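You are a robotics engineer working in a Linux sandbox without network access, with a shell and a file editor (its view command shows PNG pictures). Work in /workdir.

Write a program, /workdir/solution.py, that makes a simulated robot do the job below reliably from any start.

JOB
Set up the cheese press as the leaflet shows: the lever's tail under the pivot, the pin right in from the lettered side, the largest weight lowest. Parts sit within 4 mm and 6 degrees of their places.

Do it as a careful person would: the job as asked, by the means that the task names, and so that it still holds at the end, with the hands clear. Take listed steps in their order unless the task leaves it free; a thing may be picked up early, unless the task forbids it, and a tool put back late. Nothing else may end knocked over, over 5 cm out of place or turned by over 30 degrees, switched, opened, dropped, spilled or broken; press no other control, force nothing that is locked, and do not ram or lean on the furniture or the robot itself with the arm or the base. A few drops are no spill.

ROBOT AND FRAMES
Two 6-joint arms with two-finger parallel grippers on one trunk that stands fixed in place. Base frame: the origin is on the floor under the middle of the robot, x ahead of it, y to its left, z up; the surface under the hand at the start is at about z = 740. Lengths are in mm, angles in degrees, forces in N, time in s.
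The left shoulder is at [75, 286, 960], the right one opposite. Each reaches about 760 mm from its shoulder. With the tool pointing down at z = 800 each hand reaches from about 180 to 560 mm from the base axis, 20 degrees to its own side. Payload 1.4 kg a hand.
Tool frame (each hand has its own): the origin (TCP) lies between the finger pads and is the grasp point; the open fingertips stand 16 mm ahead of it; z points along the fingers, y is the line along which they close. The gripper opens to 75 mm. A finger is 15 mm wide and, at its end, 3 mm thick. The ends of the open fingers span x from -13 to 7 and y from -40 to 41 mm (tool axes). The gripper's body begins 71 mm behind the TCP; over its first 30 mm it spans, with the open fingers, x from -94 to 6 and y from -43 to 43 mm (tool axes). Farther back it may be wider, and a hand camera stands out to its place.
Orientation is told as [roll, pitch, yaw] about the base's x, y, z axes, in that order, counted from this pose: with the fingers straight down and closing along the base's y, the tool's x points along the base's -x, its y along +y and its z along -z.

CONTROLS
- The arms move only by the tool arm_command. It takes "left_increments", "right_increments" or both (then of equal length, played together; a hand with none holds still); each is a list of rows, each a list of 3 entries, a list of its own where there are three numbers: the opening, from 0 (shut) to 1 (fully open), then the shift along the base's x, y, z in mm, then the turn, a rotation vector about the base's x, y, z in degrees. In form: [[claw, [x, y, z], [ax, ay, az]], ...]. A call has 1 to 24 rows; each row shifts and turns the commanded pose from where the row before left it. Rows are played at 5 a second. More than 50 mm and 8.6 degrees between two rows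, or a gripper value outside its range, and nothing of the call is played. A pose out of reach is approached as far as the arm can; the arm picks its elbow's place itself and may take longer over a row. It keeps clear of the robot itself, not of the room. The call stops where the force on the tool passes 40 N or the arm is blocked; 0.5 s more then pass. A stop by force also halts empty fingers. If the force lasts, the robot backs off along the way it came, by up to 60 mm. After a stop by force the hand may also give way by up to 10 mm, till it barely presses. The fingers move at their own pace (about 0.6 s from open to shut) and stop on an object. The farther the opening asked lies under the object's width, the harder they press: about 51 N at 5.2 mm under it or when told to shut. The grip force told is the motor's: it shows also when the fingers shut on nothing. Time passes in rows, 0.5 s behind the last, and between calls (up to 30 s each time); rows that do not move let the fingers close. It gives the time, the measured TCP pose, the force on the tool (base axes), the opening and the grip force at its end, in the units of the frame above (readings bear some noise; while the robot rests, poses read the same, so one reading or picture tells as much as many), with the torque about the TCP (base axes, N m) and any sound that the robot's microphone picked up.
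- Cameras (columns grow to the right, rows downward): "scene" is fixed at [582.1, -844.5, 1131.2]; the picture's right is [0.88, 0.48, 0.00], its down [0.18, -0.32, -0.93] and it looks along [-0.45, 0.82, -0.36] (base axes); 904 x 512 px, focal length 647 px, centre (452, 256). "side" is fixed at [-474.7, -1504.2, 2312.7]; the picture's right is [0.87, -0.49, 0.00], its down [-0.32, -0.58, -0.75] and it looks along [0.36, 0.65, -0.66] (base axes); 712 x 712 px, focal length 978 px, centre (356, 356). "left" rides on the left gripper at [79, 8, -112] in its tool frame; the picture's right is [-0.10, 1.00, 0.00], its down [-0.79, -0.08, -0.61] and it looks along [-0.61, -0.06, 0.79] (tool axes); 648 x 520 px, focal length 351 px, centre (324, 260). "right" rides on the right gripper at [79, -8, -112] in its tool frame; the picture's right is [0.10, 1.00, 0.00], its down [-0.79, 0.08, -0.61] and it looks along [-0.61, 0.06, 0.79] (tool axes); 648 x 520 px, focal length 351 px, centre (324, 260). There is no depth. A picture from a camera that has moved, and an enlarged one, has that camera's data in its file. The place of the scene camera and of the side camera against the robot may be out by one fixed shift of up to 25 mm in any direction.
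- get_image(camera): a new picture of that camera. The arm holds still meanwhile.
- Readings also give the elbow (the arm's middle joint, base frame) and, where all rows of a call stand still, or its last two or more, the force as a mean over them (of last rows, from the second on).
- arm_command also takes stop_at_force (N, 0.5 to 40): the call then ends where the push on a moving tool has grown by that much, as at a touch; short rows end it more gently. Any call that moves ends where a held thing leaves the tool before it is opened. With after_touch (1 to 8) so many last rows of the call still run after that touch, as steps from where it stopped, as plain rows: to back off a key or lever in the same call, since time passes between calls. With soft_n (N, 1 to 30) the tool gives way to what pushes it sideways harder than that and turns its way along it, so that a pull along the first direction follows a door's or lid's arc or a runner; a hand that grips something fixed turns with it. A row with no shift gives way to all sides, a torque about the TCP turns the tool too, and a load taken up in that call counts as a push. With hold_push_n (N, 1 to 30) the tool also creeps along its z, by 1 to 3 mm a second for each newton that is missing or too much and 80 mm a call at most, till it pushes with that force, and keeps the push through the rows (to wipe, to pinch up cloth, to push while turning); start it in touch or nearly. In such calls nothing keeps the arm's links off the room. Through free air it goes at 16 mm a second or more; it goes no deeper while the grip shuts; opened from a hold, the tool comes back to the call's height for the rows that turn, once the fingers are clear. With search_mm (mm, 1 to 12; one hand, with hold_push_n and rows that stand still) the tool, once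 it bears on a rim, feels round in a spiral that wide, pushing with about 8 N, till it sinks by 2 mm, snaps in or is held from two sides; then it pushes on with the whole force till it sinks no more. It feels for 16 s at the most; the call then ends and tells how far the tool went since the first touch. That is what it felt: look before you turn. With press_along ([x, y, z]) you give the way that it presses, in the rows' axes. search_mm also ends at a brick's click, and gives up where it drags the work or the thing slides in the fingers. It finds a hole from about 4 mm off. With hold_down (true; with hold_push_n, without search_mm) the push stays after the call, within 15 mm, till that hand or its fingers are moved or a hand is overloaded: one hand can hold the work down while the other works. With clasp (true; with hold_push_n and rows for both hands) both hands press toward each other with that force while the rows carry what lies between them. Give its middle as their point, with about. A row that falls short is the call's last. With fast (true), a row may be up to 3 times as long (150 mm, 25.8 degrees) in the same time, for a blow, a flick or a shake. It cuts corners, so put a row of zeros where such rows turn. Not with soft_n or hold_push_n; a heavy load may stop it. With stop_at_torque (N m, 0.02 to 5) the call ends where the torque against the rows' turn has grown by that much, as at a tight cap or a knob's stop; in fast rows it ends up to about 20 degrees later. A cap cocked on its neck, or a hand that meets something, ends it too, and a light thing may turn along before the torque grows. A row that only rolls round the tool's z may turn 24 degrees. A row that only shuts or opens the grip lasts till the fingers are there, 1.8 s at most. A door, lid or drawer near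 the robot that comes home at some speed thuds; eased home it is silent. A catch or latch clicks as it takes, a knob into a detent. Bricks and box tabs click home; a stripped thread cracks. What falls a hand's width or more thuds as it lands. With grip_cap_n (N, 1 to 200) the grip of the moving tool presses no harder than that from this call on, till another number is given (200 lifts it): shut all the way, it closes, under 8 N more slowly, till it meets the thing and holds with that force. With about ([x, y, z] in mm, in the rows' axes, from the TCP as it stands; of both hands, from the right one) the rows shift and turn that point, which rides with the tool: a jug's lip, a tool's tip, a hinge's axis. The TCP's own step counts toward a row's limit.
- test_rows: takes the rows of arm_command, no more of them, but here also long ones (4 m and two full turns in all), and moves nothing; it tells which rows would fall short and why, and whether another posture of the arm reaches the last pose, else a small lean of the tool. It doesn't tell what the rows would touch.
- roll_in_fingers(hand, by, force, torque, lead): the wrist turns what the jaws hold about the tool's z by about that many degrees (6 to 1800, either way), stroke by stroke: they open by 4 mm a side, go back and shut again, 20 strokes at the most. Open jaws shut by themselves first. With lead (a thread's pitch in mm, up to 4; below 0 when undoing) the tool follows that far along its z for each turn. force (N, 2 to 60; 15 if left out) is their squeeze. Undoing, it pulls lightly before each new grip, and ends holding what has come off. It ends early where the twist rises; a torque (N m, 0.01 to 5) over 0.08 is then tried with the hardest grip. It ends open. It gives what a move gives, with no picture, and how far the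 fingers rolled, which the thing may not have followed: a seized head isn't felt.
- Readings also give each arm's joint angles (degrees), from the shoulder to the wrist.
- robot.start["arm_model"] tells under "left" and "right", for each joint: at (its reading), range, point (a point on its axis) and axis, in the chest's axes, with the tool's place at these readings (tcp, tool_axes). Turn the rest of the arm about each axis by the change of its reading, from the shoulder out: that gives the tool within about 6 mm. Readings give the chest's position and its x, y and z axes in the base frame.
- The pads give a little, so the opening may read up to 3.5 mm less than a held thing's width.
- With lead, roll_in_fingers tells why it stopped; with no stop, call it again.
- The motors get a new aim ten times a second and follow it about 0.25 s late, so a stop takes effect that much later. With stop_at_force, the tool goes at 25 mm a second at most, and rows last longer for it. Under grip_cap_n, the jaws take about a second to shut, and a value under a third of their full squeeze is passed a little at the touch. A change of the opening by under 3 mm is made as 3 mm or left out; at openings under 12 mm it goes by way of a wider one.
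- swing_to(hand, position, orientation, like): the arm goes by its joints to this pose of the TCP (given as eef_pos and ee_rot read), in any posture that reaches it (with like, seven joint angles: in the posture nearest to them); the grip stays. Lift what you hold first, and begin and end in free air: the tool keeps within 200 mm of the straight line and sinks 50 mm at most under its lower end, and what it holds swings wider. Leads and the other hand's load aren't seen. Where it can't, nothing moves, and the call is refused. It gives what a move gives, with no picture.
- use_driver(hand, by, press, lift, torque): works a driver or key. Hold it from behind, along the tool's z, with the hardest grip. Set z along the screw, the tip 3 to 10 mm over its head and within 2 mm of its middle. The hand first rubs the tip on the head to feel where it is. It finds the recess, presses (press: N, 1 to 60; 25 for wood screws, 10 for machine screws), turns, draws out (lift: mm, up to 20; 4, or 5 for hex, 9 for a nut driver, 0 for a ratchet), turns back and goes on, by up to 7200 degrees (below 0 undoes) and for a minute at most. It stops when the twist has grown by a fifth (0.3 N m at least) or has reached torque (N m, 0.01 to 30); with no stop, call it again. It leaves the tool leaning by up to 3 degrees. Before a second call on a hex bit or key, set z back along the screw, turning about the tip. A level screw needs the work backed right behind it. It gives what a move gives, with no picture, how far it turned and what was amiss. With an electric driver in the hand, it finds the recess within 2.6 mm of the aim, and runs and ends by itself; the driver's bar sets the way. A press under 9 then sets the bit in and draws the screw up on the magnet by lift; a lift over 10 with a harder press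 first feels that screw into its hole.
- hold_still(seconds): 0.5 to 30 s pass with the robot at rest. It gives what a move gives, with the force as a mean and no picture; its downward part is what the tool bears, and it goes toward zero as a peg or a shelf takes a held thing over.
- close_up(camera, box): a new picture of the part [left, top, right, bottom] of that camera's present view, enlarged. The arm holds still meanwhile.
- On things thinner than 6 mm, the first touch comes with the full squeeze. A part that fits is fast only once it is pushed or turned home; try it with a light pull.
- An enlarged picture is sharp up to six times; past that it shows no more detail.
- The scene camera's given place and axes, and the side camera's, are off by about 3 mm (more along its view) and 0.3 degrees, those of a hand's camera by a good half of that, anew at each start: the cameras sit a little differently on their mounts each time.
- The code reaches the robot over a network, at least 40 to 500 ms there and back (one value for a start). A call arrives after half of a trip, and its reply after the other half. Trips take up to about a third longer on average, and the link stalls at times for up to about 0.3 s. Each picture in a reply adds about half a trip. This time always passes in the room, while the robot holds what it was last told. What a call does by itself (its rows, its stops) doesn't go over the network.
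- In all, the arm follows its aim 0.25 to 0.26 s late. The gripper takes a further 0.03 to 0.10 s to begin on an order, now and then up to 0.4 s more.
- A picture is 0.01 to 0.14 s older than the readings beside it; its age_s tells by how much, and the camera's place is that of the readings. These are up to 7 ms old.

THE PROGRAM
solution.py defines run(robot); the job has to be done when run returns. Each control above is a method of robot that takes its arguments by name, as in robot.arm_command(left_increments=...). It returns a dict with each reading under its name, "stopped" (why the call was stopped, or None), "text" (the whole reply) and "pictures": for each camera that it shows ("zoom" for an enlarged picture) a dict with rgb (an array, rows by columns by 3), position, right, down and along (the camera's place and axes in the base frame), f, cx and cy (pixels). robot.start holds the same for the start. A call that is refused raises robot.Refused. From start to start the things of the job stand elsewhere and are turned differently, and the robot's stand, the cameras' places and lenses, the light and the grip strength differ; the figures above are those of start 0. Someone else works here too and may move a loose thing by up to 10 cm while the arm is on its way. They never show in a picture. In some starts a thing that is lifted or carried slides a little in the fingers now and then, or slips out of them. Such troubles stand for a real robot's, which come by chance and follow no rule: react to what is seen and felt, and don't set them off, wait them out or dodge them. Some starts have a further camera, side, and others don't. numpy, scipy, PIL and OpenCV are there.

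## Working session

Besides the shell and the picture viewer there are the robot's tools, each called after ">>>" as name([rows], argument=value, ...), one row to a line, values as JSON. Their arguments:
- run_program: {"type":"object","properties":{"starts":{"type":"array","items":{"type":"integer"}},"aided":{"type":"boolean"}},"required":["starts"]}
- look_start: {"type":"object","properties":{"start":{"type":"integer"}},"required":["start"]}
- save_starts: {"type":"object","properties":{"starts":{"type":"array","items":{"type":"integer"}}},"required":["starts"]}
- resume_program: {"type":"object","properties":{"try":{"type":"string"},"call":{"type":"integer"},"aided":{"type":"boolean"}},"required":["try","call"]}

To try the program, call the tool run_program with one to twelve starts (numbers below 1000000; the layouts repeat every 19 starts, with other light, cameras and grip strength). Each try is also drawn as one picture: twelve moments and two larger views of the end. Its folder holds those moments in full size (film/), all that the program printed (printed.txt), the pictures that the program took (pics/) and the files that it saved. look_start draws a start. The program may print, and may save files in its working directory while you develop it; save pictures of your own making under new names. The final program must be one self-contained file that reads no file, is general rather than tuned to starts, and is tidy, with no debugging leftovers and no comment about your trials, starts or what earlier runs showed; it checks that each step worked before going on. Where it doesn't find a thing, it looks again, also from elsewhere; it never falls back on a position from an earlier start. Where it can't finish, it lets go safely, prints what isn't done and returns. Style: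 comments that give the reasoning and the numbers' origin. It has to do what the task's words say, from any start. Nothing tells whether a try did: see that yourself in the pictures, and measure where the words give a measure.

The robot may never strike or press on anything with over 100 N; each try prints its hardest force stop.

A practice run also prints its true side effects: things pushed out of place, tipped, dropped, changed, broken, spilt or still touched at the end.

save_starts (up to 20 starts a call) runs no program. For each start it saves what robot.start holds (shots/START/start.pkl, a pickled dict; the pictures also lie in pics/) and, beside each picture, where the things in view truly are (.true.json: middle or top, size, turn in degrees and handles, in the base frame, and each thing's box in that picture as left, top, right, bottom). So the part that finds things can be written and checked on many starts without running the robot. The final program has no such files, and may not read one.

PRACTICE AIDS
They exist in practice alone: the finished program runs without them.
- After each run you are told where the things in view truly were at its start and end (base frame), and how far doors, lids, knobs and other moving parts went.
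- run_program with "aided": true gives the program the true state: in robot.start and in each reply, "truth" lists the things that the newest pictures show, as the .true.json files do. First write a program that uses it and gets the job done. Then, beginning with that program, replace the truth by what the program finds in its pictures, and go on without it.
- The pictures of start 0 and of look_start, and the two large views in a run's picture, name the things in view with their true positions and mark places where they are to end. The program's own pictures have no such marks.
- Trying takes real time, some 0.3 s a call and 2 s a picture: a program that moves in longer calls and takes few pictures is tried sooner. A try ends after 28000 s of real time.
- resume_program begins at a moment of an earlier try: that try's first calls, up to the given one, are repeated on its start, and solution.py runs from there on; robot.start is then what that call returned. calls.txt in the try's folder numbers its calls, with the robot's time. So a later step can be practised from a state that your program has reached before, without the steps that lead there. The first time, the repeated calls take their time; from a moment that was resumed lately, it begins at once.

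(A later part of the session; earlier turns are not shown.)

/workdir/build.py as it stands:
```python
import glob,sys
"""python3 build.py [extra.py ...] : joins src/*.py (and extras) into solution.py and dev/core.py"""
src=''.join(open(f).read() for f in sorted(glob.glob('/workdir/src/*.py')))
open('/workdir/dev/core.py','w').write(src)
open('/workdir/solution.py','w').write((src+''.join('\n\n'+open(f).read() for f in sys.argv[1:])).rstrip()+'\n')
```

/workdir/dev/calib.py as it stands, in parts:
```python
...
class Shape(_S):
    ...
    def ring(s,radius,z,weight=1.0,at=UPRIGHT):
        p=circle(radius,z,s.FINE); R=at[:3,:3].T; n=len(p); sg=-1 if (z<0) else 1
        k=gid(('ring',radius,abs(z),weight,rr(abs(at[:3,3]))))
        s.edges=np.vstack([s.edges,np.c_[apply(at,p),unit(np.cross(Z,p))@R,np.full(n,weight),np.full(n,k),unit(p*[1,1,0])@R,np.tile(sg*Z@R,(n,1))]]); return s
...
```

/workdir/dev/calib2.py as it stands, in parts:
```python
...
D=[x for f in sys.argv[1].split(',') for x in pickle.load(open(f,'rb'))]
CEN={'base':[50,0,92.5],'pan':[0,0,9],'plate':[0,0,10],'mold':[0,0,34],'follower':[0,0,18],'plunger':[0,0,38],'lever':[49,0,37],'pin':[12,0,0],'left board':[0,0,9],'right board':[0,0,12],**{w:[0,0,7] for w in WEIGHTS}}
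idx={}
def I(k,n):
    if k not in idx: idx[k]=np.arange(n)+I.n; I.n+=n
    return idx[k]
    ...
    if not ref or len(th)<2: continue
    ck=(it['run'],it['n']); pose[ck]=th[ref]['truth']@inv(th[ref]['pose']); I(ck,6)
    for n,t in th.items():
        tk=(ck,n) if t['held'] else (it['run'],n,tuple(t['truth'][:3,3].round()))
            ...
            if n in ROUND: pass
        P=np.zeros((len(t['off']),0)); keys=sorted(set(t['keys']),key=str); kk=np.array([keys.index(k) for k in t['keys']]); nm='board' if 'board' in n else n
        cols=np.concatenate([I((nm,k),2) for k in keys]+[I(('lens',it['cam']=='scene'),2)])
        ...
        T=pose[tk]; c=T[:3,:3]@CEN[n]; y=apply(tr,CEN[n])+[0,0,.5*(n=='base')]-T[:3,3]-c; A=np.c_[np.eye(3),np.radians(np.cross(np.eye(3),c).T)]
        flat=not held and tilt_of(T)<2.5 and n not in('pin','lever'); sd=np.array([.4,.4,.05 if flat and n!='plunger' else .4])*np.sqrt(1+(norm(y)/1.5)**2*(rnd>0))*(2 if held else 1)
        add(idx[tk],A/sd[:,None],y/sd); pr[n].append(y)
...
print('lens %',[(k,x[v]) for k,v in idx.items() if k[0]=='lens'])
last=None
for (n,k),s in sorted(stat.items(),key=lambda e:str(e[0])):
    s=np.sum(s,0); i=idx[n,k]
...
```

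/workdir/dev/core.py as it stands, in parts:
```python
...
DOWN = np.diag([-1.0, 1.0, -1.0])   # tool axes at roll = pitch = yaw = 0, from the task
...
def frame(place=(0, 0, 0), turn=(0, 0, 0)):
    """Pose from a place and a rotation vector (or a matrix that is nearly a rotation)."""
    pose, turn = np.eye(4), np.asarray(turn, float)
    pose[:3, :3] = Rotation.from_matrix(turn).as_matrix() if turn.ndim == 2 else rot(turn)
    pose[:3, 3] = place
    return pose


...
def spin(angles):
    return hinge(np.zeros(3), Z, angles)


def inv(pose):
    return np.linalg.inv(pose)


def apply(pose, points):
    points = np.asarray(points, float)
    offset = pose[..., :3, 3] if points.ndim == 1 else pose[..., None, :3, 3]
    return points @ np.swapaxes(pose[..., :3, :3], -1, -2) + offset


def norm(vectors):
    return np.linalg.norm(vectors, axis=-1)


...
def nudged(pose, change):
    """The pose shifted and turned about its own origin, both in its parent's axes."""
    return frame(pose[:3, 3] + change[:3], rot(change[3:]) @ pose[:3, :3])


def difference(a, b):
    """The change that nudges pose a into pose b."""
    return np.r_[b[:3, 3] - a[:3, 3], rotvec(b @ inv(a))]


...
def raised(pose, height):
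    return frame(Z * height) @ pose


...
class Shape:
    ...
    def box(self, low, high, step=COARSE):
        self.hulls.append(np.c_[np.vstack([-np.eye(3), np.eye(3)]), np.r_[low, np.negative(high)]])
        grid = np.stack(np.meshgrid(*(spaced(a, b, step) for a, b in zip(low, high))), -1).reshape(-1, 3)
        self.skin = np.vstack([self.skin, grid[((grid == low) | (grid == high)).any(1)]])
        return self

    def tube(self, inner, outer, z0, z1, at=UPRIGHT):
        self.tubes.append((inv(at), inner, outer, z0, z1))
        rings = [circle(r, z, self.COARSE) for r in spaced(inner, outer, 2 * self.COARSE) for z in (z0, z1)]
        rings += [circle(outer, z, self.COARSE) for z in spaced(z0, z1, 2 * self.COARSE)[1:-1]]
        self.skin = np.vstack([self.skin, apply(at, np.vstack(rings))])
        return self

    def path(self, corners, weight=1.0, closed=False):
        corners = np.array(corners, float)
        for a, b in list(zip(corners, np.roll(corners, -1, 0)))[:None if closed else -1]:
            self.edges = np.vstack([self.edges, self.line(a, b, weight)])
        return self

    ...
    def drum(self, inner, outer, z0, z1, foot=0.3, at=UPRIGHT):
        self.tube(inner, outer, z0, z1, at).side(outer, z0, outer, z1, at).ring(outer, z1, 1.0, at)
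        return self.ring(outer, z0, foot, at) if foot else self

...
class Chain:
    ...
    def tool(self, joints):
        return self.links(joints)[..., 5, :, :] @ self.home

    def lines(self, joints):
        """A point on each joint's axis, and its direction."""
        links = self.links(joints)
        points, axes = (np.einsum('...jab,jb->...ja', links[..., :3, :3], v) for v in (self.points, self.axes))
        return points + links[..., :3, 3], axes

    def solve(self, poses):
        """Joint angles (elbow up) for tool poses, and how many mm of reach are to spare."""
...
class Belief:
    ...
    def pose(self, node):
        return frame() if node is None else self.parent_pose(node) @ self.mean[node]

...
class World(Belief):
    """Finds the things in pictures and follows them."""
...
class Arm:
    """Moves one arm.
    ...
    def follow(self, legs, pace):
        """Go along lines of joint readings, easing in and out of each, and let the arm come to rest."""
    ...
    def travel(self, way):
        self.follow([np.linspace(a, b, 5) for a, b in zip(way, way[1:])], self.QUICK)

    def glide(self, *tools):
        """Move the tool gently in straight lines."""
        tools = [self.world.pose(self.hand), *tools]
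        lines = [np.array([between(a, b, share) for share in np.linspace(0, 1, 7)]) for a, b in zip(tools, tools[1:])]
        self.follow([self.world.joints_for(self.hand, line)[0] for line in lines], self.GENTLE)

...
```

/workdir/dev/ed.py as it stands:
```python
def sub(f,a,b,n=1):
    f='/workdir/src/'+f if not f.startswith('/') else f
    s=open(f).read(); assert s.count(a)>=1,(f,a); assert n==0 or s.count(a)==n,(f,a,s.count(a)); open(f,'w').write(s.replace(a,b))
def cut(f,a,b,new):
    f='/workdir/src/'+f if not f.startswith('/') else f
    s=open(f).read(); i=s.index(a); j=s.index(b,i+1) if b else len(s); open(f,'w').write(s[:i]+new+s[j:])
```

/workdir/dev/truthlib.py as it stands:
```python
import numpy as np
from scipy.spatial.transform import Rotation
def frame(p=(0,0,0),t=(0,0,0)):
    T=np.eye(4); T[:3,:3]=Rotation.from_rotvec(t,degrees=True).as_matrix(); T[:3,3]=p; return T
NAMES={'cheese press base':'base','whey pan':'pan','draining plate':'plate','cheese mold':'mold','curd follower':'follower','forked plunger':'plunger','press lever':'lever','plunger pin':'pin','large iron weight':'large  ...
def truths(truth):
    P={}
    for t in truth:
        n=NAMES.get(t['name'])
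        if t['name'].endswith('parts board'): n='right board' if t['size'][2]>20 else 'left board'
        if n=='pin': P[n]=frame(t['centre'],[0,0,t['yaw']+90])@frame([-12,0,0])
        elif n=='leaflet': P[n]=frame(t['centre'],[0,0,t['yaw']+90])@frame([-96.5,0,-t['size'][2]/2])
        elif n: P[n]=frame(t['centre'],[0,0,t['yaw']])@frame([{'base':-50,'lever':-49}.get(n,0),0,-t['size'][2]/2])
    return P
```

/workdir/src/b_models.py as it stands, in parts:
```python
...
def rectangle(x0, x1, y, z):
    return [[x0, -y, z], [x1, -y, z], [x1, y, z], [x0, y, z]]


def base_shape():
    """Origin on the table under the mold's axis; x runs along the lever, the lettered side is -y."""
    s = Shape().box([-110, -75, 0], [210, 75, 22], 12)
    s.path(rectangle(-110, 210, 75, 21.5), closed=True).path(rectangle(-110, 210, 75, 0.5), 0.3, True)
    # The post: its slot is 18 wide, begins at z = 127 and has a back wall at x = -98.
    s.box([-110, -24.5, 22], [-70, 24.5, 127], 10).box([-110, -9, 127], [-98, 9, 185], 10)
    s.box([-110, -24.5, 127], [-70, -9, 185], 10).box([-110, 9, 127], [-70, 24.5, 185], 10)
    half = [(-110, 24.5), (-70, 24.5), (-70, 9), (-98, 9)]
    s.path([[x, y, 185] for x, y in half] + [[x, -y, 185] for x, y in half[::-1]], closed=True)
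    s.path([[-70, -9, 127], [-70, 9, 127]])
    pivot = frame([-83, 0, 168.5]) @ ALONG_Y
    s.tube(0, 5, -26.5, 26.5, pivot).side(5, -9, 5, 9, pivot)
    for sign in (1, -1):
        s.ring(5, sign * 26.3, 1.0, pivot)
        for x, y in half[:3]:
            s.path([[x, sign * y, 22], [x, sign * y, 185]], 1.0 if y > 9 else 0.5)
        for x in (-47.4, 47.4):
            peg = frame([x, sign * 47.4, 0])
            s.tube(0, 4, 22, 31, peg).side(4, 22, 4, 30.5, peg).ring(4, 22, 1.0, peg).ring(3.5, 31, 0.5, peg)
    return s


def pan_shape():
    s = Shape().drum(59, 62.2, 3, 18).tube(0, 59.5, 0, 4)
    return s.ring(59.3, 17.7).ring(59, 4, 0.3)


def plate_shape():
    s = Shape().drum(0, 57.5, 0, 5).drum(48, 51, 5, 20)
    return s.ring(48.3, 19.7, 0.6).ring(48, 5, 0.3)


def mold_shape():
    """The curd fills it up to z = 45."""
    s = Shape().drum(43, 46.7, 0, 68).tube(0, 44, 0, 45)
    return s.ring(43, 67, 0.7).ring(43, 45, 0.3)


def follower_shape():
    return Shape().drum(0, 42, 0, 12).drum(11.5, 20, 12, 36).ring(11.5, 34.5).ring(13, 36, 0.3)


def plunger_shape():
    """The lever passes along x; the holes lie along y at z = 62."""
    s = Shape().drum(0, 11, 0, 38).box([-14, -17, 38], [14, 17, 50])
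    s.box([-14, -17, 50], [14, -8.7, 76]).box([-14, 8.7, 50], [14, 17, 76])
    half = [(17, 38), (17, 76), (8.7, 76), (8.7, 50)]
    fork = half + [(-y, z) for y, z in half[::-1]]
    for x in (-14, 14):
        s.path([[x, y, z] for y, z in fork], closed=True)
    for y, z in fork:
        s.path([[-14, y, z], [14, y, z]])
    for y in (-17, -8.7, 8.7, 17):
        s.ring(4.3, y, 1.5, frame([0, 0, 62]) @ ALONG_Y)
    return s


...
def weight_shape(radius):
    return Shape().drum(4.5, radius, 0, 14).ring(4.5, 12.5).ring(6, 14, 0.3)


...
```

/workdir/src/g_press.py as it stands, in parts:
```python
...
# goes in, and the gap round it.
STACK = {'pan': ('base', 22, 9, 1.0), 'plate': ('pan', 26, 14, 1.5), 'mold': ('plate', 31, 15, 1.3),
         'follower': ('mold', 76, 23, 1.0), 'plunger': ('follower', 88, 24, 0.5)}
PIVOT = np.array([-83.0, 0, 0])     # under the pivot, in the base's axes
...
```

```bash
cd /workdir/dev && python3 - <<'E'
from ed import *
f='/workdir/dev/calib2.py'
sub(f,"""pose[ck]=th[ref]['truth']@inv(th[ref]['pose']); I(ck,6)
""","""
    err=lambda C:{n:norm(apply(C@t['pose'],CEN[n])-apply(t['truth'],CEN[n])) for n,t in th.items()}
    C=min((th[ref]['truth']@k@inv(th[ref]['pose']) for k in spin([0,180])),key=lambda C:np.median(list(err(C).values()))+np.mean(list(err(C).values()))/100)
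    th={n:t for n,t in th.items() if err(C)[n]<7}
    if len(th)<2: continue
    pose[ck]=C; I(ck,6)
""")
sub(f,"'left board':[0,0,9],'right board':[0,0,12]","'left board':[0,0,9],'right board':[0,0,12]")
sub(f,"last=None\n","""hs=collections.defaultdict(list)
for tk,(n,tr,held) in prior.items():
    if not held: hs[n,round(tr[2,3]-740,1)].append(pose[tk][2,3]-740)
print('heights',{k:round(float(np.mean(v)),1) for k,v in sorted(hs.items())})
last=None
""")
sub(f,"sd=np.array([.4,.4,.05 if flat and n!='plunger' else .4])","sd=np.array([.4,.4,.05 if flat and (n=='base' or tr[2,3]<751 and n!='plunger' and 'board' not in n) else .5])")
sub(f,"nm='board' if 'board' in n else n","nm='board' if 'board' in n else n; nm=nm")
E
export OMP_NUM_THREADS=1; python3 calib2.py /tmp/c1.pkl,/tmp/c2.pkl nolens | sed 's/np.float64//g'
```

```text
239 pics; resid {'base': 2.3, 'pan': 1.9, 'plate': 2.3, 'mold': 1.0, 'follower': 1.3, 'plunger': 1.4, 'lever': 1.2, 'pin': 1.0, 'left board': 2.5, 'right board': 1.4, 'large weight': 1.1, 'medium weight': 0.8, 'small weight': 1.4}
truth resid rms {'pan': [0.5, 0.7, 0.5], 'base': [0.5, 0.5, 0.0], 'follower': [0.4, 0.4, 0.4], 'left board': [0.5, 0.7, 0.4], 'right board': [0.2, 0.2, 0.3], 'medium weight': [0.3, 0.3, 0.0], 'plunger': [0.4, 0.6, 0.6], 'mold': [0.4, 0.4, 0.7], 'plate': [0.3, 0.4, 0.5], 'lever': [0.5, 0.3, 1.1], 'pin': [0.3, 0.3, 0.4], 'small weight': [0.4, 0.4, 0.0], 'large weight': [0.2, 0.3, 0.0]}
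lens % [(('lens', False), array([-0.,  0.])), (('lens', True), array([ 0., -0.]))]
heights {('base', (-0.5)): -0.0, ('follower', (10.0)): 10.0, ('follower', (76.0)): 76.4, ('large weight', (10.0)): 10.0, ('left board', (0.0)): 0.2, ('lever', (10.0)): 11.2, ('medium weight', (10.0)): 10.0, ('mold', (10.0)): 10.0, ('mold', (31.0)): 31.6, ('pan', (10.0)): 10.0, ('pan', (22.0)): 21.9, ('pin', (19.0)): 19.2, ('plate', (0.0)): 0.0, ('plate', (7.0)): 7.1, ('plate', (10.0)): 10.0, ('plate', (26.0)): 26.5, ('plunger', (10.0)): 10.3, ('plunger', (88.0)): 88.7, ('right board', (0.0)): -0.2, ('small weight', (10.0)): 10.0}
base
   line xy (-110,24.5,103.5) 1 | 2k met 0.69 +0.2 -0.2
   line xy (-70,24.5,103.5) 1 | 7k met 0.61 -0.1 +0.0
   line xy (-70,9,103.5) 0.5 | 5k met 0.56 -0.1 -0.0
   line xz (-110,0,185) 1 | 0k met 0.64 +0.4 +0.3
   line xz (-110,0,21.5) 1 | 0k met 0.61 +0.5 +0.2
   line xz (-70,0,127) 1 | 0k met 0.43 +0.0 +0.2
   line xz (-70,16.8,185) 1 | 0k met 0.59 +0.0 -0.1
   line xz (210,0,0.5) 0.3 | 0k met 0.28 +0.7 -0.7?
   line xz (210,0,21.5) 1 | 1k met 0.74 +1.0 -0.8
   line yz (-84,9,185) 1 | 0k met 0.67 -0.0 -0.0
   line yz (-90,24.5,185) 1 | 1k met 0.36 +0.2 +0.0
   line yz (50,75,0.5) 0.3 | 3k met 0.43 -0.2 -0.7
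   line yz (50,75,21.5) 1 | 14k met 0.76 +0.0 -0.7
   ring 3.5 31 0.5 (47.4,47.4,0) | 2k met 0.43 +0.2 -0.6
   ring 4 22 1 (47.4,47.4,0) | 1k met 0.32 -0.1 +0.1
   ring 5 26.3 1 (83,0,168.5) | 0k met 0.63 -0.1 +0.2
   side 4 22 30.5 | 1k met 0.62 -0.1 +0.0
   side 5 -9 9 | 0k met 0.77 +0.2 -0.1
board
   line xz (-110,0,0.3) 0.3 | 8k met 0.30 +0.7 +0.2
   line xz (-110,0,9.7) 1 | 11k met 0.60 +0.1 +0.2
   line xz (110,0,0.3) 0.3 | 4k met 0.55 -0.2 +0.7
   line xz (110,0,9.7) 1 | 7k met 0.88 -0.4 +0.1
   line yz (0,150,0.3) 0.3 | 1k met 0.62 -0.1 +0.1?
   line yz (0,150,9.7) 1 | 8k met 0.83 +0.2 -0.1
follower
   ring 11.5 34.5 1 | 1k met 0.62 -0.3 +0.3
   ring 13 36 0.3 | 2k met 0.57 -0.2 +0.3
   ring 20 12 0.3 | 1k met 0.58 +0.1 +0.4
   ring 20 36 1 | 4k met 0.72 +0.0 +0.2
   ring 42 0 0.3 | 0k met 0.39 -0.2 +0.7
   ring 42 12 1 | 5k met 0.74 -0.0 +0.1
   side 20 12 36 | 1k met 0.68 -0.0 +0.0
   side 42 0 12 | 0k met 0.70 -0.1 +0.1
large weight
   ring 29 14 1 | 0k met 0.87 -0.0 -0.1
lever
   line xy (195,8,12) 1 | 0k met 0.84 -0.2 -0.2
   line yz (50.8,8,0) 0.25 | 4k met 0.67 +0.2 +0.1
   line yz (50.8,8,24) 0.4 | 11k met 0.79 -0.1 -0.0
   ring 15 26 1 (170,0,0) | 2k met 0.70 +0.2 -0.1
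   ring 4.3 8 1.5 (0,0,12) | 0k met 0.81 +0.0 +0.1
   side 4 26 72 | 2k met 0.64 -0.1 -0.0
medium weight
   ring 24 14 1 | 1k met 0.78 -0.1 -0.1
   ring 6 14 0.3 | 0k met 0.73 -0.4 +0.1
mold
   ring 43 45 0.3 | 3k met 0.22 -0.5 +0.1
   ring 43 67 0.7 | 9k met 0.49 -0.3 +0.4
   ring 46.7 0 0.3 | 3k met 0.80 -0.2 +1.0
   ring 46.7 68 1 | 16k met 0.66 -0.3 +0.6
   side 46.7 0 68 | 6k met 0.81 -0.1 -0.0
pan
   ring 59 4 0.3 | 4k met 0.57 -0.1 +0.5
   ring 59.3 17.7 1 | 12k met 0.72 -0.2 +0.7
   ring 62.2 18 1 | 18k met 0.83 -0.1 +0.7
   ring 62.2 3 0.3 | 9k met 0.41 +0.0 +0.7
   side 62.2 3 18 | 1k met 0.75 -0.1 -0.0
plate
   ring 48 5 0.3 | 2k met 0.42 -0.3 +0.9
   ring 48.3 19.7 0.6 | 6k met 0.53 -0.1 +0.9
   ring 51 20 1 | 10k met 0.69 -0.2 +1.0
   ring 51 5 0.3 | 4k met 0.57 -0.1 +1.0
   ring 57.5 0 0.3 | 2k met 0.35 -0.1 +1.7
   ring 57.5 5 1 | 5k met 0.67 -0.1 +0.8
   side 51 5 20 | 1k met 0.85 -0.1 -0.0
plunger
   line xy (-14,17,57) 1 | 2k met 0.82 +0.3 -0.0
   line xy (-14,8.7,63) 1 | 1k met 0.76 +0.2 +0.1
   line xy (14,17,57) 1 | 1k met 0.70 -0.4 +0.0
   line xy (14,8.7,63) 1 | 1k met 0.76 -0.2 +0.0
   line xz (-14,0,50) 1 | 0k met 0.63 +0.4 +0.1
   line xz (-14,12.8,76) 1 | 1k met 0.41 +0.1 -0.0
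   line xz (14,0,38) 1 | 0k met 0.67 -0.2 +0.3
   line xz (14,0,50) 1 | 0k met 0.68 -0.3 -0.1
   line xz (14,12.8,76) 1 | 1k met 0.76 -0.2 -0.0
   line yz (0,17,38) 1 | 0k met 0.62 -0.0 +0.4
   line yz (0,17,76) 1 | 2k met 0.75 -0.1 -0.2
   line yz (0,8.7,50) 1 | 0k met 0.63 +0.0 +0.2
   line yz (0,8.7,76) 1 | 1k met 0.67 +0.0 -0.1
   ring 4.3 17 1.5 (0,0,62) | 0k met 0.70 -0.3 -0.0
   ring 4.3 8.7 1.5 (0,0,62) | 0k met 0.62 -0.2 +0.0
   side 11 0 38 | 0k met 0.72 +0.0 -0.1
small weight
   ring 19 14 1 | 1k met 0.72 +0.0 -0.3
   ring 6 14 0.3 | 0k met 0.54 -0.2 +0.1
   side 19 0 14 | 0k met 0.73 -0.3 +0.2
```

```bash
cd /workdir && cat > /tmp/e.py <<'E'
import sys; sys.path.insert(0,'/workdir/dev')
from ed import *
f='b_models.py'
sub(f,"s.path(rectangle(-110, 210, 75, 21.5), closed=True).path(rectangle(-110, 210, 75, 0.5), 0.3, True)","s.path(rectangle(-109.7, 210.8, 75, 20.8), closed=True).path(rectangle(-109.7, 210.6, 74.8, 0), 0.3, True)")
sub(f,"Shape().box([-110, -75, 0], [210, 75, 22], 12)","Shape().box([-109.7, -75, 0], [210.8, 75, 21], 12)")
sub(f,".ring(4, 22, 1.0, peg).ring(3.5, 31, 0.5, peg)",".ring(4, 22, 0.5, peg).ring(3.7, 30.4, 0.5, peg)")
sub(f,"""drum(59, 62.2, 3, 18).tube(0, 59.5, 0, 4)
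    return s.ring(59.3, 17.7).ring(59, 4, 0.3)""","""drum(59, 62.1, 3.7, 18.7).tube(0, 59.5, 0, 4.5)
    return s.ring(59.1, 18.4).ring(58.9, 4.5, 0.3)""")
sub(f,"""drum(0, 57.5, 0, 5).drum(48, 51, 5, 20)
    return s.ring(48.3, 19.7, 0.6).ring(48, 5, 0.3)""","""drum(0, 57.4, 1.5, 5.8).drum(48, 50.9, 5.9, 21)
    return s.ring(48.2, 20.6, 0.6).ring(47.8, 5.9, 0.3)""")
sub(f,"""drum(43, 46.7, 0, 68).tube(0, 44, 0, 45)
    return s.ring(43, 67, 0.7).ring(43, 45, 0.3)""","""drum(42.8, 46.5, 1, 68.6, 0.6).tube(0, 44, 0, 45)
    return s.ring(42.7, 67.4, 0.5)""")
sub(f,"drum(0, 42, 0, 12).drum(11.5, 20, 12, 36).ring(11.5, 34.5).ring(13, 36, 0.3)","drum(0, 42, 0.6, 12.1).drum(11.3, 20, 12.3, 36.2).ring(11.2, 34.8).ring(12.8, 36.2, 0.3)")
sub(f,"""    for x in (-14, 14):
        s.path([[x, y, z] for y, z in fork], closed=True)
    for y, z in fork:
        s.path([[-14, y, z], [14, y, z]])
    for y in (-17, -8.7, 8.7, 17):
        s.ring(4.3,""","""    for x in (-13.7, 13.7):
        s.path([[x, y, z] for y, z in fork], closed=True)
    for y, z in fork:
        s.path([[-13.7, y, z], [13.7, y, z]])
    for y in (-17, -8.7, 8.7, 17):
        s.ring(4.0,""")
sub(f,"""box([-14, -17, 38], [14, 17, 50])
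    s.box([-14, -17, 50], [14, -8.7, 76]).box([-14, 8.7, 50], [14, 17, 76])""","""box([-13.7, -17, 38], [13.7, 17, 50])
    s.box([-13.7, -17, 50], [13.7, -8.7, 76]).box([-13.7, 8.7, 50], [13.7, 17, 76])""")
sub(f,".ring(4.5, 12.5).ring(6, 14, 0.3)",".ring(4.5, 12.5).ring(5.7, 14, 0.5)")
sub('g_press.py',"""STACK = {'pan': ('base', 22, 9, 1.0), 'plate': ('pan', 26, 14, 1.5), 'mold': ('plate', 31, 15, 1.3),
         'follower': ('mold', 76, 23, 1.0), 'plunger': ('follower', 88, 24, 0.5)}""","""STACK = {'pan': ('base', 22, 9, 1.0), 'plate': ('pan', 26.5, 14, 1.5), 'mold': ('plate', 31.6, 15.5, 1.3),
         'follower': ('mold', 76.4, 23.5, 1.0), 'plunger': ('follower', 88.7, 24, 0.5)}""")
E
python3 /tmp/e.py; cat > dev/exp4.py <<'E'
import pickle
def run(robot):
    w=World(robot.start); k=int(abs(robot.start['right_eef_pos'][0]))%2; rng=np.random.default_rng(1); data=[]
    hand='left'; arm=Arm(robot,w,hand); c=w.chains[hand]
    for q0 in ([47.9,47.7,69,46.4,131.5,67.7],[40,22,112,40,90,0]):
        q0=np.array(q0); 
        for j1 in np.arange(-140,170,2.):
            q0[0]=j1; p=c.tool(q0)[:3,3]
            if p[0]>300 and abs(np.degrees(np.arctan2(p[1]-300,p[0]-75))-48)<1.5: break
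        T0=c.tool(q0); lead=inv(T0)@frame(T0[:3,3]+[20,30,-40]); G=T0@lead
        q=w.posture[hand][0]; arm.travel(np.array([q,c.solve(raised(c.tool(q),30))[0],np.r_[q0[0],c.solve(raised(c.tool(q),30))[0][1:]],c.solve(raised(T0,40))[0]]))
        def miss(h): return difference(w.pose(hand)@lead,raised(G,h))
        def step(h,mode,gain):
            m=miss(h)
            if mode=='cart':
                m[3:]*=max(0,1-.4/norm(m[3:])); arm.glide(nudged(w.pose(hand)@lead,m)@inv(lead)); return
            down=m[2] if m[2]<-1 else 0; m[2]=down; m[:2]*=gain; m[3:]=0
            if mode=='plain': arm.glide(nudged(w.pose(hand),m)); return
            q=w.posture[hand][0]; P,A=c.lines(q); J=np.radians(np.cross(A,(w.pose(hand)@lead)[:3,3]-P)).T
            W=np.diag(1/np.array([.1,.45,.25,.7,.6,.5])**2); dq=W@J.T@np.linalg.solve(J@W@J.T+np.diag([1,1,60.**2]),m[:3]*[1,1,0])
            arm.follow([np.array([q,c.solve(raised(c.tool(q),down))[0]+dq])],arm.GENTLE)
        for rep in range(8):
            for mode,gain in (('cart',1),('plain',.6),('stiff',1),('stiff',.6)):
                arm.glide(nudged(raised(T0,24),np.r_[rng.normal(size=3)*3,rng.normal(size=3)*1.5])); log=[]
                step(11,'cart',1); log.append(miss(11)); step(6,mode,gain); log.append(miss(6))
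                for t in range(6):
                    step(2.5,mode,gain); log.append(miss(2.5))
                    if (abs(log[-1][:2])<.7).all(): break
                step(-2,mode,gain); log.append(miss(-2)); data.append((q0[2],mode,gain,log)); pickle.dump(data,open('data.pkl','wb'))
        q=w.posture[hand][0]; arm.travel(np.array([q,c.solve(frame([300,480,960],DOWN))[0]]))
E
python3 build.py dev/exp4.py
```

```text
(no output)
```

>>> run_program(starts=[4,9,7], aided=true)

```text
start 4: the program crashed; ended at 419 s after 200 calls; force stops 0; side effects: none; picture: runs/016_start4/film.png
truly, at the start (base frame, mm): cheese press base middle [438.0, -51.0, 832.0], turned 176.0 degrees; whey pan middle [340.0, 240.0, 759.0], turned -56.0 degrees; draining plate middle [519.0, 223.0, 760.0], turned -99.0 degrees; cheese mold middle [386.0, -268.0, 784.0], turned 88.0 degrees; curd follower middle [488.0, -247.0, 768.0], turned -90.0 degrees; forked plunger middle [573.0, -248.0, 788.0], turned -90.0 degrees; press lever middle [456.0, 349.0, 787.0], turned -9.0 degrees; plunger pin middle [359.0, -359.0, 759.0], turned -90.0 degrees; large iron weight middle [437.0, -359.0, 757.0], turned -90.0 degrees; medium iron weight middle [507.0, -359.0, 757.0], turned -90.0 degrees; small iron weight middle [567.0, -360.0, 757.0], turned -90.0 degrees; cheese press parts board middle [444.0, 265.0, 749.0], turned -99.0 degrees; cheese press parts board middle [457.0, -297.0, 752.0], turned -90.0 degrees
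truly, at the end (base frame, mm): cheese press base middle [438.0, -51.0, 832.0], turned 176.0 degrees; whey pan middle [340.0, 240.0, 759.0], turned -56.0 degrees; draining plate middle [519.0, 223.0, 760.0], turned -99.0 degrees; cheese mold middle [386.0, -268.0, 784.0], turned 88.0 degrees; curd follower middle [488.0, -247.0, 768.0], turned -90.0 degrees; forked plunger middle [573.0, -248.0, 788.0], turned -90.0 degrees; press lever middle [456.0, 349.0, 787.0], turned -9.0 degrees; plunger pin middle [359.0, -359.0, 759.0], turned -90.0 degrees; large iron weight middle [437.0, -359.0, 757.0], turned -90.0 degrees; medium iron weight middle [507.0, -359.0, 757.0], turned -90.0 degrees; small iron weight middle [567.0, -360.0, 757.0], turned -90.0 degrees; cheese press parts board middle [457.0, -297.0, 752.0], turned -90.0 degrees
Traceback (most recent call last):
  File "solution.py", line 1642, in run
    q=w.posture[hand][0]; arm.travel(np.array([q,c.solve(raised(c.tool(q),30))[0],np.r_[q0[0],c.solve(raised(c.tool(q),30))[0][1:]],c.solve(raised(T0,40))[0]]))
                          ~~~~~~~~~~^^^^^^^^^^^^^^^^^^^^^^^^^^^^^^^^^^^^^^^^^^^^^^^^^^^^^^^^^^^^^^^^^^^^^^^^^^^^^^^^^^^^^^^^^^^^^^^^^^^^^^^^^^^^^^^^^^^^^^^^^^^^
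  File "solution.py", line 1362, in travel
    self.follow([np.linspace(a, b, 5) for a, b in zip(way, way[1:])], self.QUICK)
    ~~~~~~~~~~~^^^^^^^^^^^^^^^^^^^^^^^^^^^^^^^^^^^^^^^^^^^^^^^^^^^^^^^^^^^^^^^^^^
  File "solution.py", line 1359, in follow
    self.send(steps)
    ~~~~~~~~~^^^^^^^
  File "solution.py", line 1338, in send
    raise Failure(f"the {self.hand} arm stopped short ({reply['stopped'] or 'out of reach'})")
<run_path>.Failure: the left arm stopped short (out of reach)

start 9: the program crashed; ended at 11 s after 3 calls; force stops 1, the hardest at 45 N; side effects: none; picture: runs/016_start9/film.png
truly, at the start (base frame, mm): cheese press base middle [430.0, -45.0, 832.0], turned -87.0 degrees; whey pan middle [322.0, 238.0, 759.0], turned -91.0 degrees; draining plate middle [477.0, 236.0, 760.0], turned -91.0 degrees; cheese mold middle [320.0, -310.0, 784.0], turned -90.0 degrees; curd follower middle [435.0, -305.0, 768.0], turned -90.0 degrees; forked plunger middle [528.0, -335.0, 788.0], turned 19.0 degrees; press lever middle [398.0, 352.0, 787.0], turned -1.0 degrees; plunger pin middle [307.0, -417.0, 759.0], turned -90.0 degrees; large iron weight middle [385.0, -417.0, 757.0], turned -90.0 degrees; medium iron weight middle [457.0, -404.0, 757.0], turned 77.0 degrees; small iron weight middle [528.0, -413.0, 757.0], turned -94.0 degrees; cheese press parts board middle [398.0, 267.0, 749.0], turned -91.0 degrees; cheese press parts board middle [405.0, -355.0, 752.0], turned -90.0 degrees
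truly, at the end (base frame, mm): cheese press base middle [430.0, -45.0, 832.0], turned -87.0 degrees; whey pan middle [322.0, 238.0, 759.0], turned -91.0 degrees; draining plate middle [477.0, 236.0, 760.0], turned -91.0 degrees; cheese mold middle [320.0, -310.0, 784.0], turned -90.0 degrees; curd follower middle [435.0, -305.0, 768.0], turned -90.0 degrees; forked plunger middle [528.0, -335.0, 788.0], turned 19.0 degrees; press lever middle [398.0, 352.0, 787.0], turned -1.0 degrees; plunger pin middle [307.0, -417.0, 759.0], turned -90.0 degrees; large iron weight middle [385.0, -417.0, 757.0], turned -90.0 degrees; medium iron weight middle [457.0, -404.0, 757.0], turned 77.0 degrees; small iron weight middle [528.0, -413.0, 757.0], turned -94.0 degrees; cheese press parts board middle [405.0, -355.0, 752.0], turned -90.0 degrees; cheese press parts board middle [398.0, 267.0, 749.0], turned -91.0 degrees
Traceback (most recent call last):
  File "solution.py", line 1642, in run
    q=w.posture[hand][0]; arm.travel(np.array([q,c.solve(raised(c.tool(q),30))[0],np.r_[q0[0],c.solve(raised(c.tool(q),30))[0][1:]],c.solve(raised(T0,40))[0]]))
                          ~~~~~~~~~~^^^^^^^^^^^^^^^^^^^^^^^^^^^^^^^^^^^^^^^^^^^^^^^^^^^^^^^^^^^^^^^^^^^^^^^^^^^^^^^^^^^^^^^^^^^^^^^^^^^^^^^^^^^^^^^^^^^^^^^^^^^^
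  File "solution.py", line 1362, in travel
    self.follow([np.linspace(a, b, 5) for a, b in zip(way, way[1:])], self.QUICK)
    ~~~~~~~~~~~^^^^^^^^^^^^^^^^^^^^^^^^^^^^^^^^^^^^^^^^^^^^^^^^^^^^^^^^^^^^^^^^^^
  File "solution.py", line 1359, in follow
    self.send(steps)
    ~~~~~~~~~^^^^^^^
  File "solution.py", line 1338, in send
    raise Failure(f"the {self.hand} arm stopped short ({reply['stopped'] or 'out of reach'})")
<run_path>.Failure: the left arm stopped short (stopped in row 16 (left hand): the force on the tool passed its limit at 45 N (the readings are from after the stop); the commanded pose is now the measured one)

start 7: the program crashed; ended at 11 s after 3 calls; force stops 1, the hardest at 41 N; side effects: none; picture: runs/016_start7/film.png
truly, at the start (base frame, mm): cheese press base middle [357.0, -66.0, 832.0], turned -91.0 degrees; whey pan middle [258.0, 232.0, 759.0], turned -94.0 degrees; draining plate middle [413.0, 221.0, 760.0], turned -94.0 degrees; cheese mold middle [270.0, -310.0, 784.0], turned -90.0 degrees; curd follower middle [408.0, -308.0, 768.0], turned 4.0 degrees; forked plunger middle [487.0, -340.0, 788.0], turned -137.0 degrees; press lever middle [341.0, 341.0, 787.0], turned -4.0 degrees; plunger pin middle [257.0, -417.0, 759.0], turned -90.0 degrees; large iron weight middle [335.0, -417.0, 757.0], turned -90.0 degrees; medium iron weight middle [405.0, -417.0, 757.0], turned -90.0 degrees; small iron weight middle [489.0, -425.0, 757.0], turned 147.0 degrees; cheese press parts board middle [355.0, -355.0, 752.0], turned -90.0 degrees; cheese press parts board middle [335.0, 256.0, 749.0], turned -94.0 degrees; blue t-shirt middle [535.0, -616.0, 768.0], its own corners (two of the hem, then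 the upper outer ends) [[472.0, -598.0, 742.0], [501.0, -685.0, 742.0], [531.0, -712.0, 741.0], [491.0, -534.0, 741.0]], the middle of its top edge [635.0, -637.0, 742.0], 20% lying open; cheese press leaflet middle [625.0, -82.0, 873.0], turned -90.0 degrees
truly, at the end (base frame, mm): cheese press base middle [357.0, -66.0, 832.0], turned -91.0 degrees; whey pan middle [258.0, 232.0, 759.0], turned -94.0 degrees; draining plate middle [413.0, 221.0, 760.0], turned -94.0 degrees; cheese mold middle [270.0, -310.0, 784.0], turned -90.0 degrees; curd follower middle [408.0, -308.0, 768.0], turned 4.0 degrees; forked plunger middle [487.0, -340.0, 788.0], turned -137.0 degrees; press lever middle [341.0, 341.0, 787.0], turned -4.0 degrees; plunger pin middle [257.0, -417.0, 759.0], turned -90.0 degrees; large iron weight middle [335.0, -417.0, 757.0], turned -90.0 degrees; medium iron weight middle [405.0, -417.0, 757.0], turned -90.0 degrees; small iron weight middle [489.0, -425.0, 757.0], turned 147.0 degrees; cheese press parts board middle [355.0, -355.0, 752.0], turned -90.0 degrees; blue t-shirt middle [535.0, -616.0, 768.0], its own corners (two of the hem, then the upper outer ends) [[472.0, -598.0, 742.0], [501.0, -685.0, 742.0], [531.0, -712.0, 741.0], [491.0, -534.0, 741.0]], the middle of its top edge [635.0, -637.0, 742.0], 20% lying open; cheese press parts board middle [335.0, 256.0, 749.0], turned -94.0 degrees
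Traceback (most recent call last):
  File "solution.py", line 1642, in run
    q=w.posture[hand][0]; arm.travel(np.array([q,c.solve(raised(c.tool(q),30))[0],np.r_[q0[0],c.solve(raised(c.tool(q),30))[0][1:]],c.solve(raised(T0,40))[0]]))
                          ~~~~~~~~~~^^^^^^^^^^^^^^^^^^^^^^^^^^^^^^^^^^^^^^^^^^^^^^^^^^^^^^^^^^^^^^^^^^^^^^^^^^^^^^^^^^^^^^^^^^^^^^^^^^^^^^^^^^^^^^^^^^^^^^^^^^^^
  File "solution.py", line 1362, in travel
    self.follow([np.linspace(a, b, 5) for a, b in zip(way, way[1:])], self.QUICK)
    ~~~~~~~~~~~^^^^^^^^^^^^^^^^^^^^^^^^^^^^^^^^^^^^^^^^^^^^^^^^^^^^^^^^^^^^^^^^^^
  File "solution.py", line 1359, in follow
    self.send(steps)
    ~~~~~~~~~^^^^^^^
  File "solution.py", line 1338, in send
    raise Failure(f"the {self.hand} arm stopped short ({reply['stopped'] or 'out of reach'})")
<run_path>.Failure: the left arm stopped short (stopped in row 17 (left hand): the force on the tool passed its limit at 41 N (the readings are from after the stop); the commanded pose is now the measured one)
```

```bash
cd /workdir; ls; wc -l src/*.py dev/hooks.py dev/exp4.py
```

```text
build.py
dev
m.png
pics
runs
shots
show_truth.py
solution.py
src
start0
  264 src/a_geometry.py
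  170 src/b_models.py
   75 src/c_chain.py
  198 src/d_view.py
  179 src/e_belief.py
  139 src/f_world.py
  124 src/g_press.py
  169 src/h_planner.py
   58 src/i_arm.py
  253 src/j_job.py
   56 dev/hooks.py
   30 dev/exp4.py
 1715 total
```

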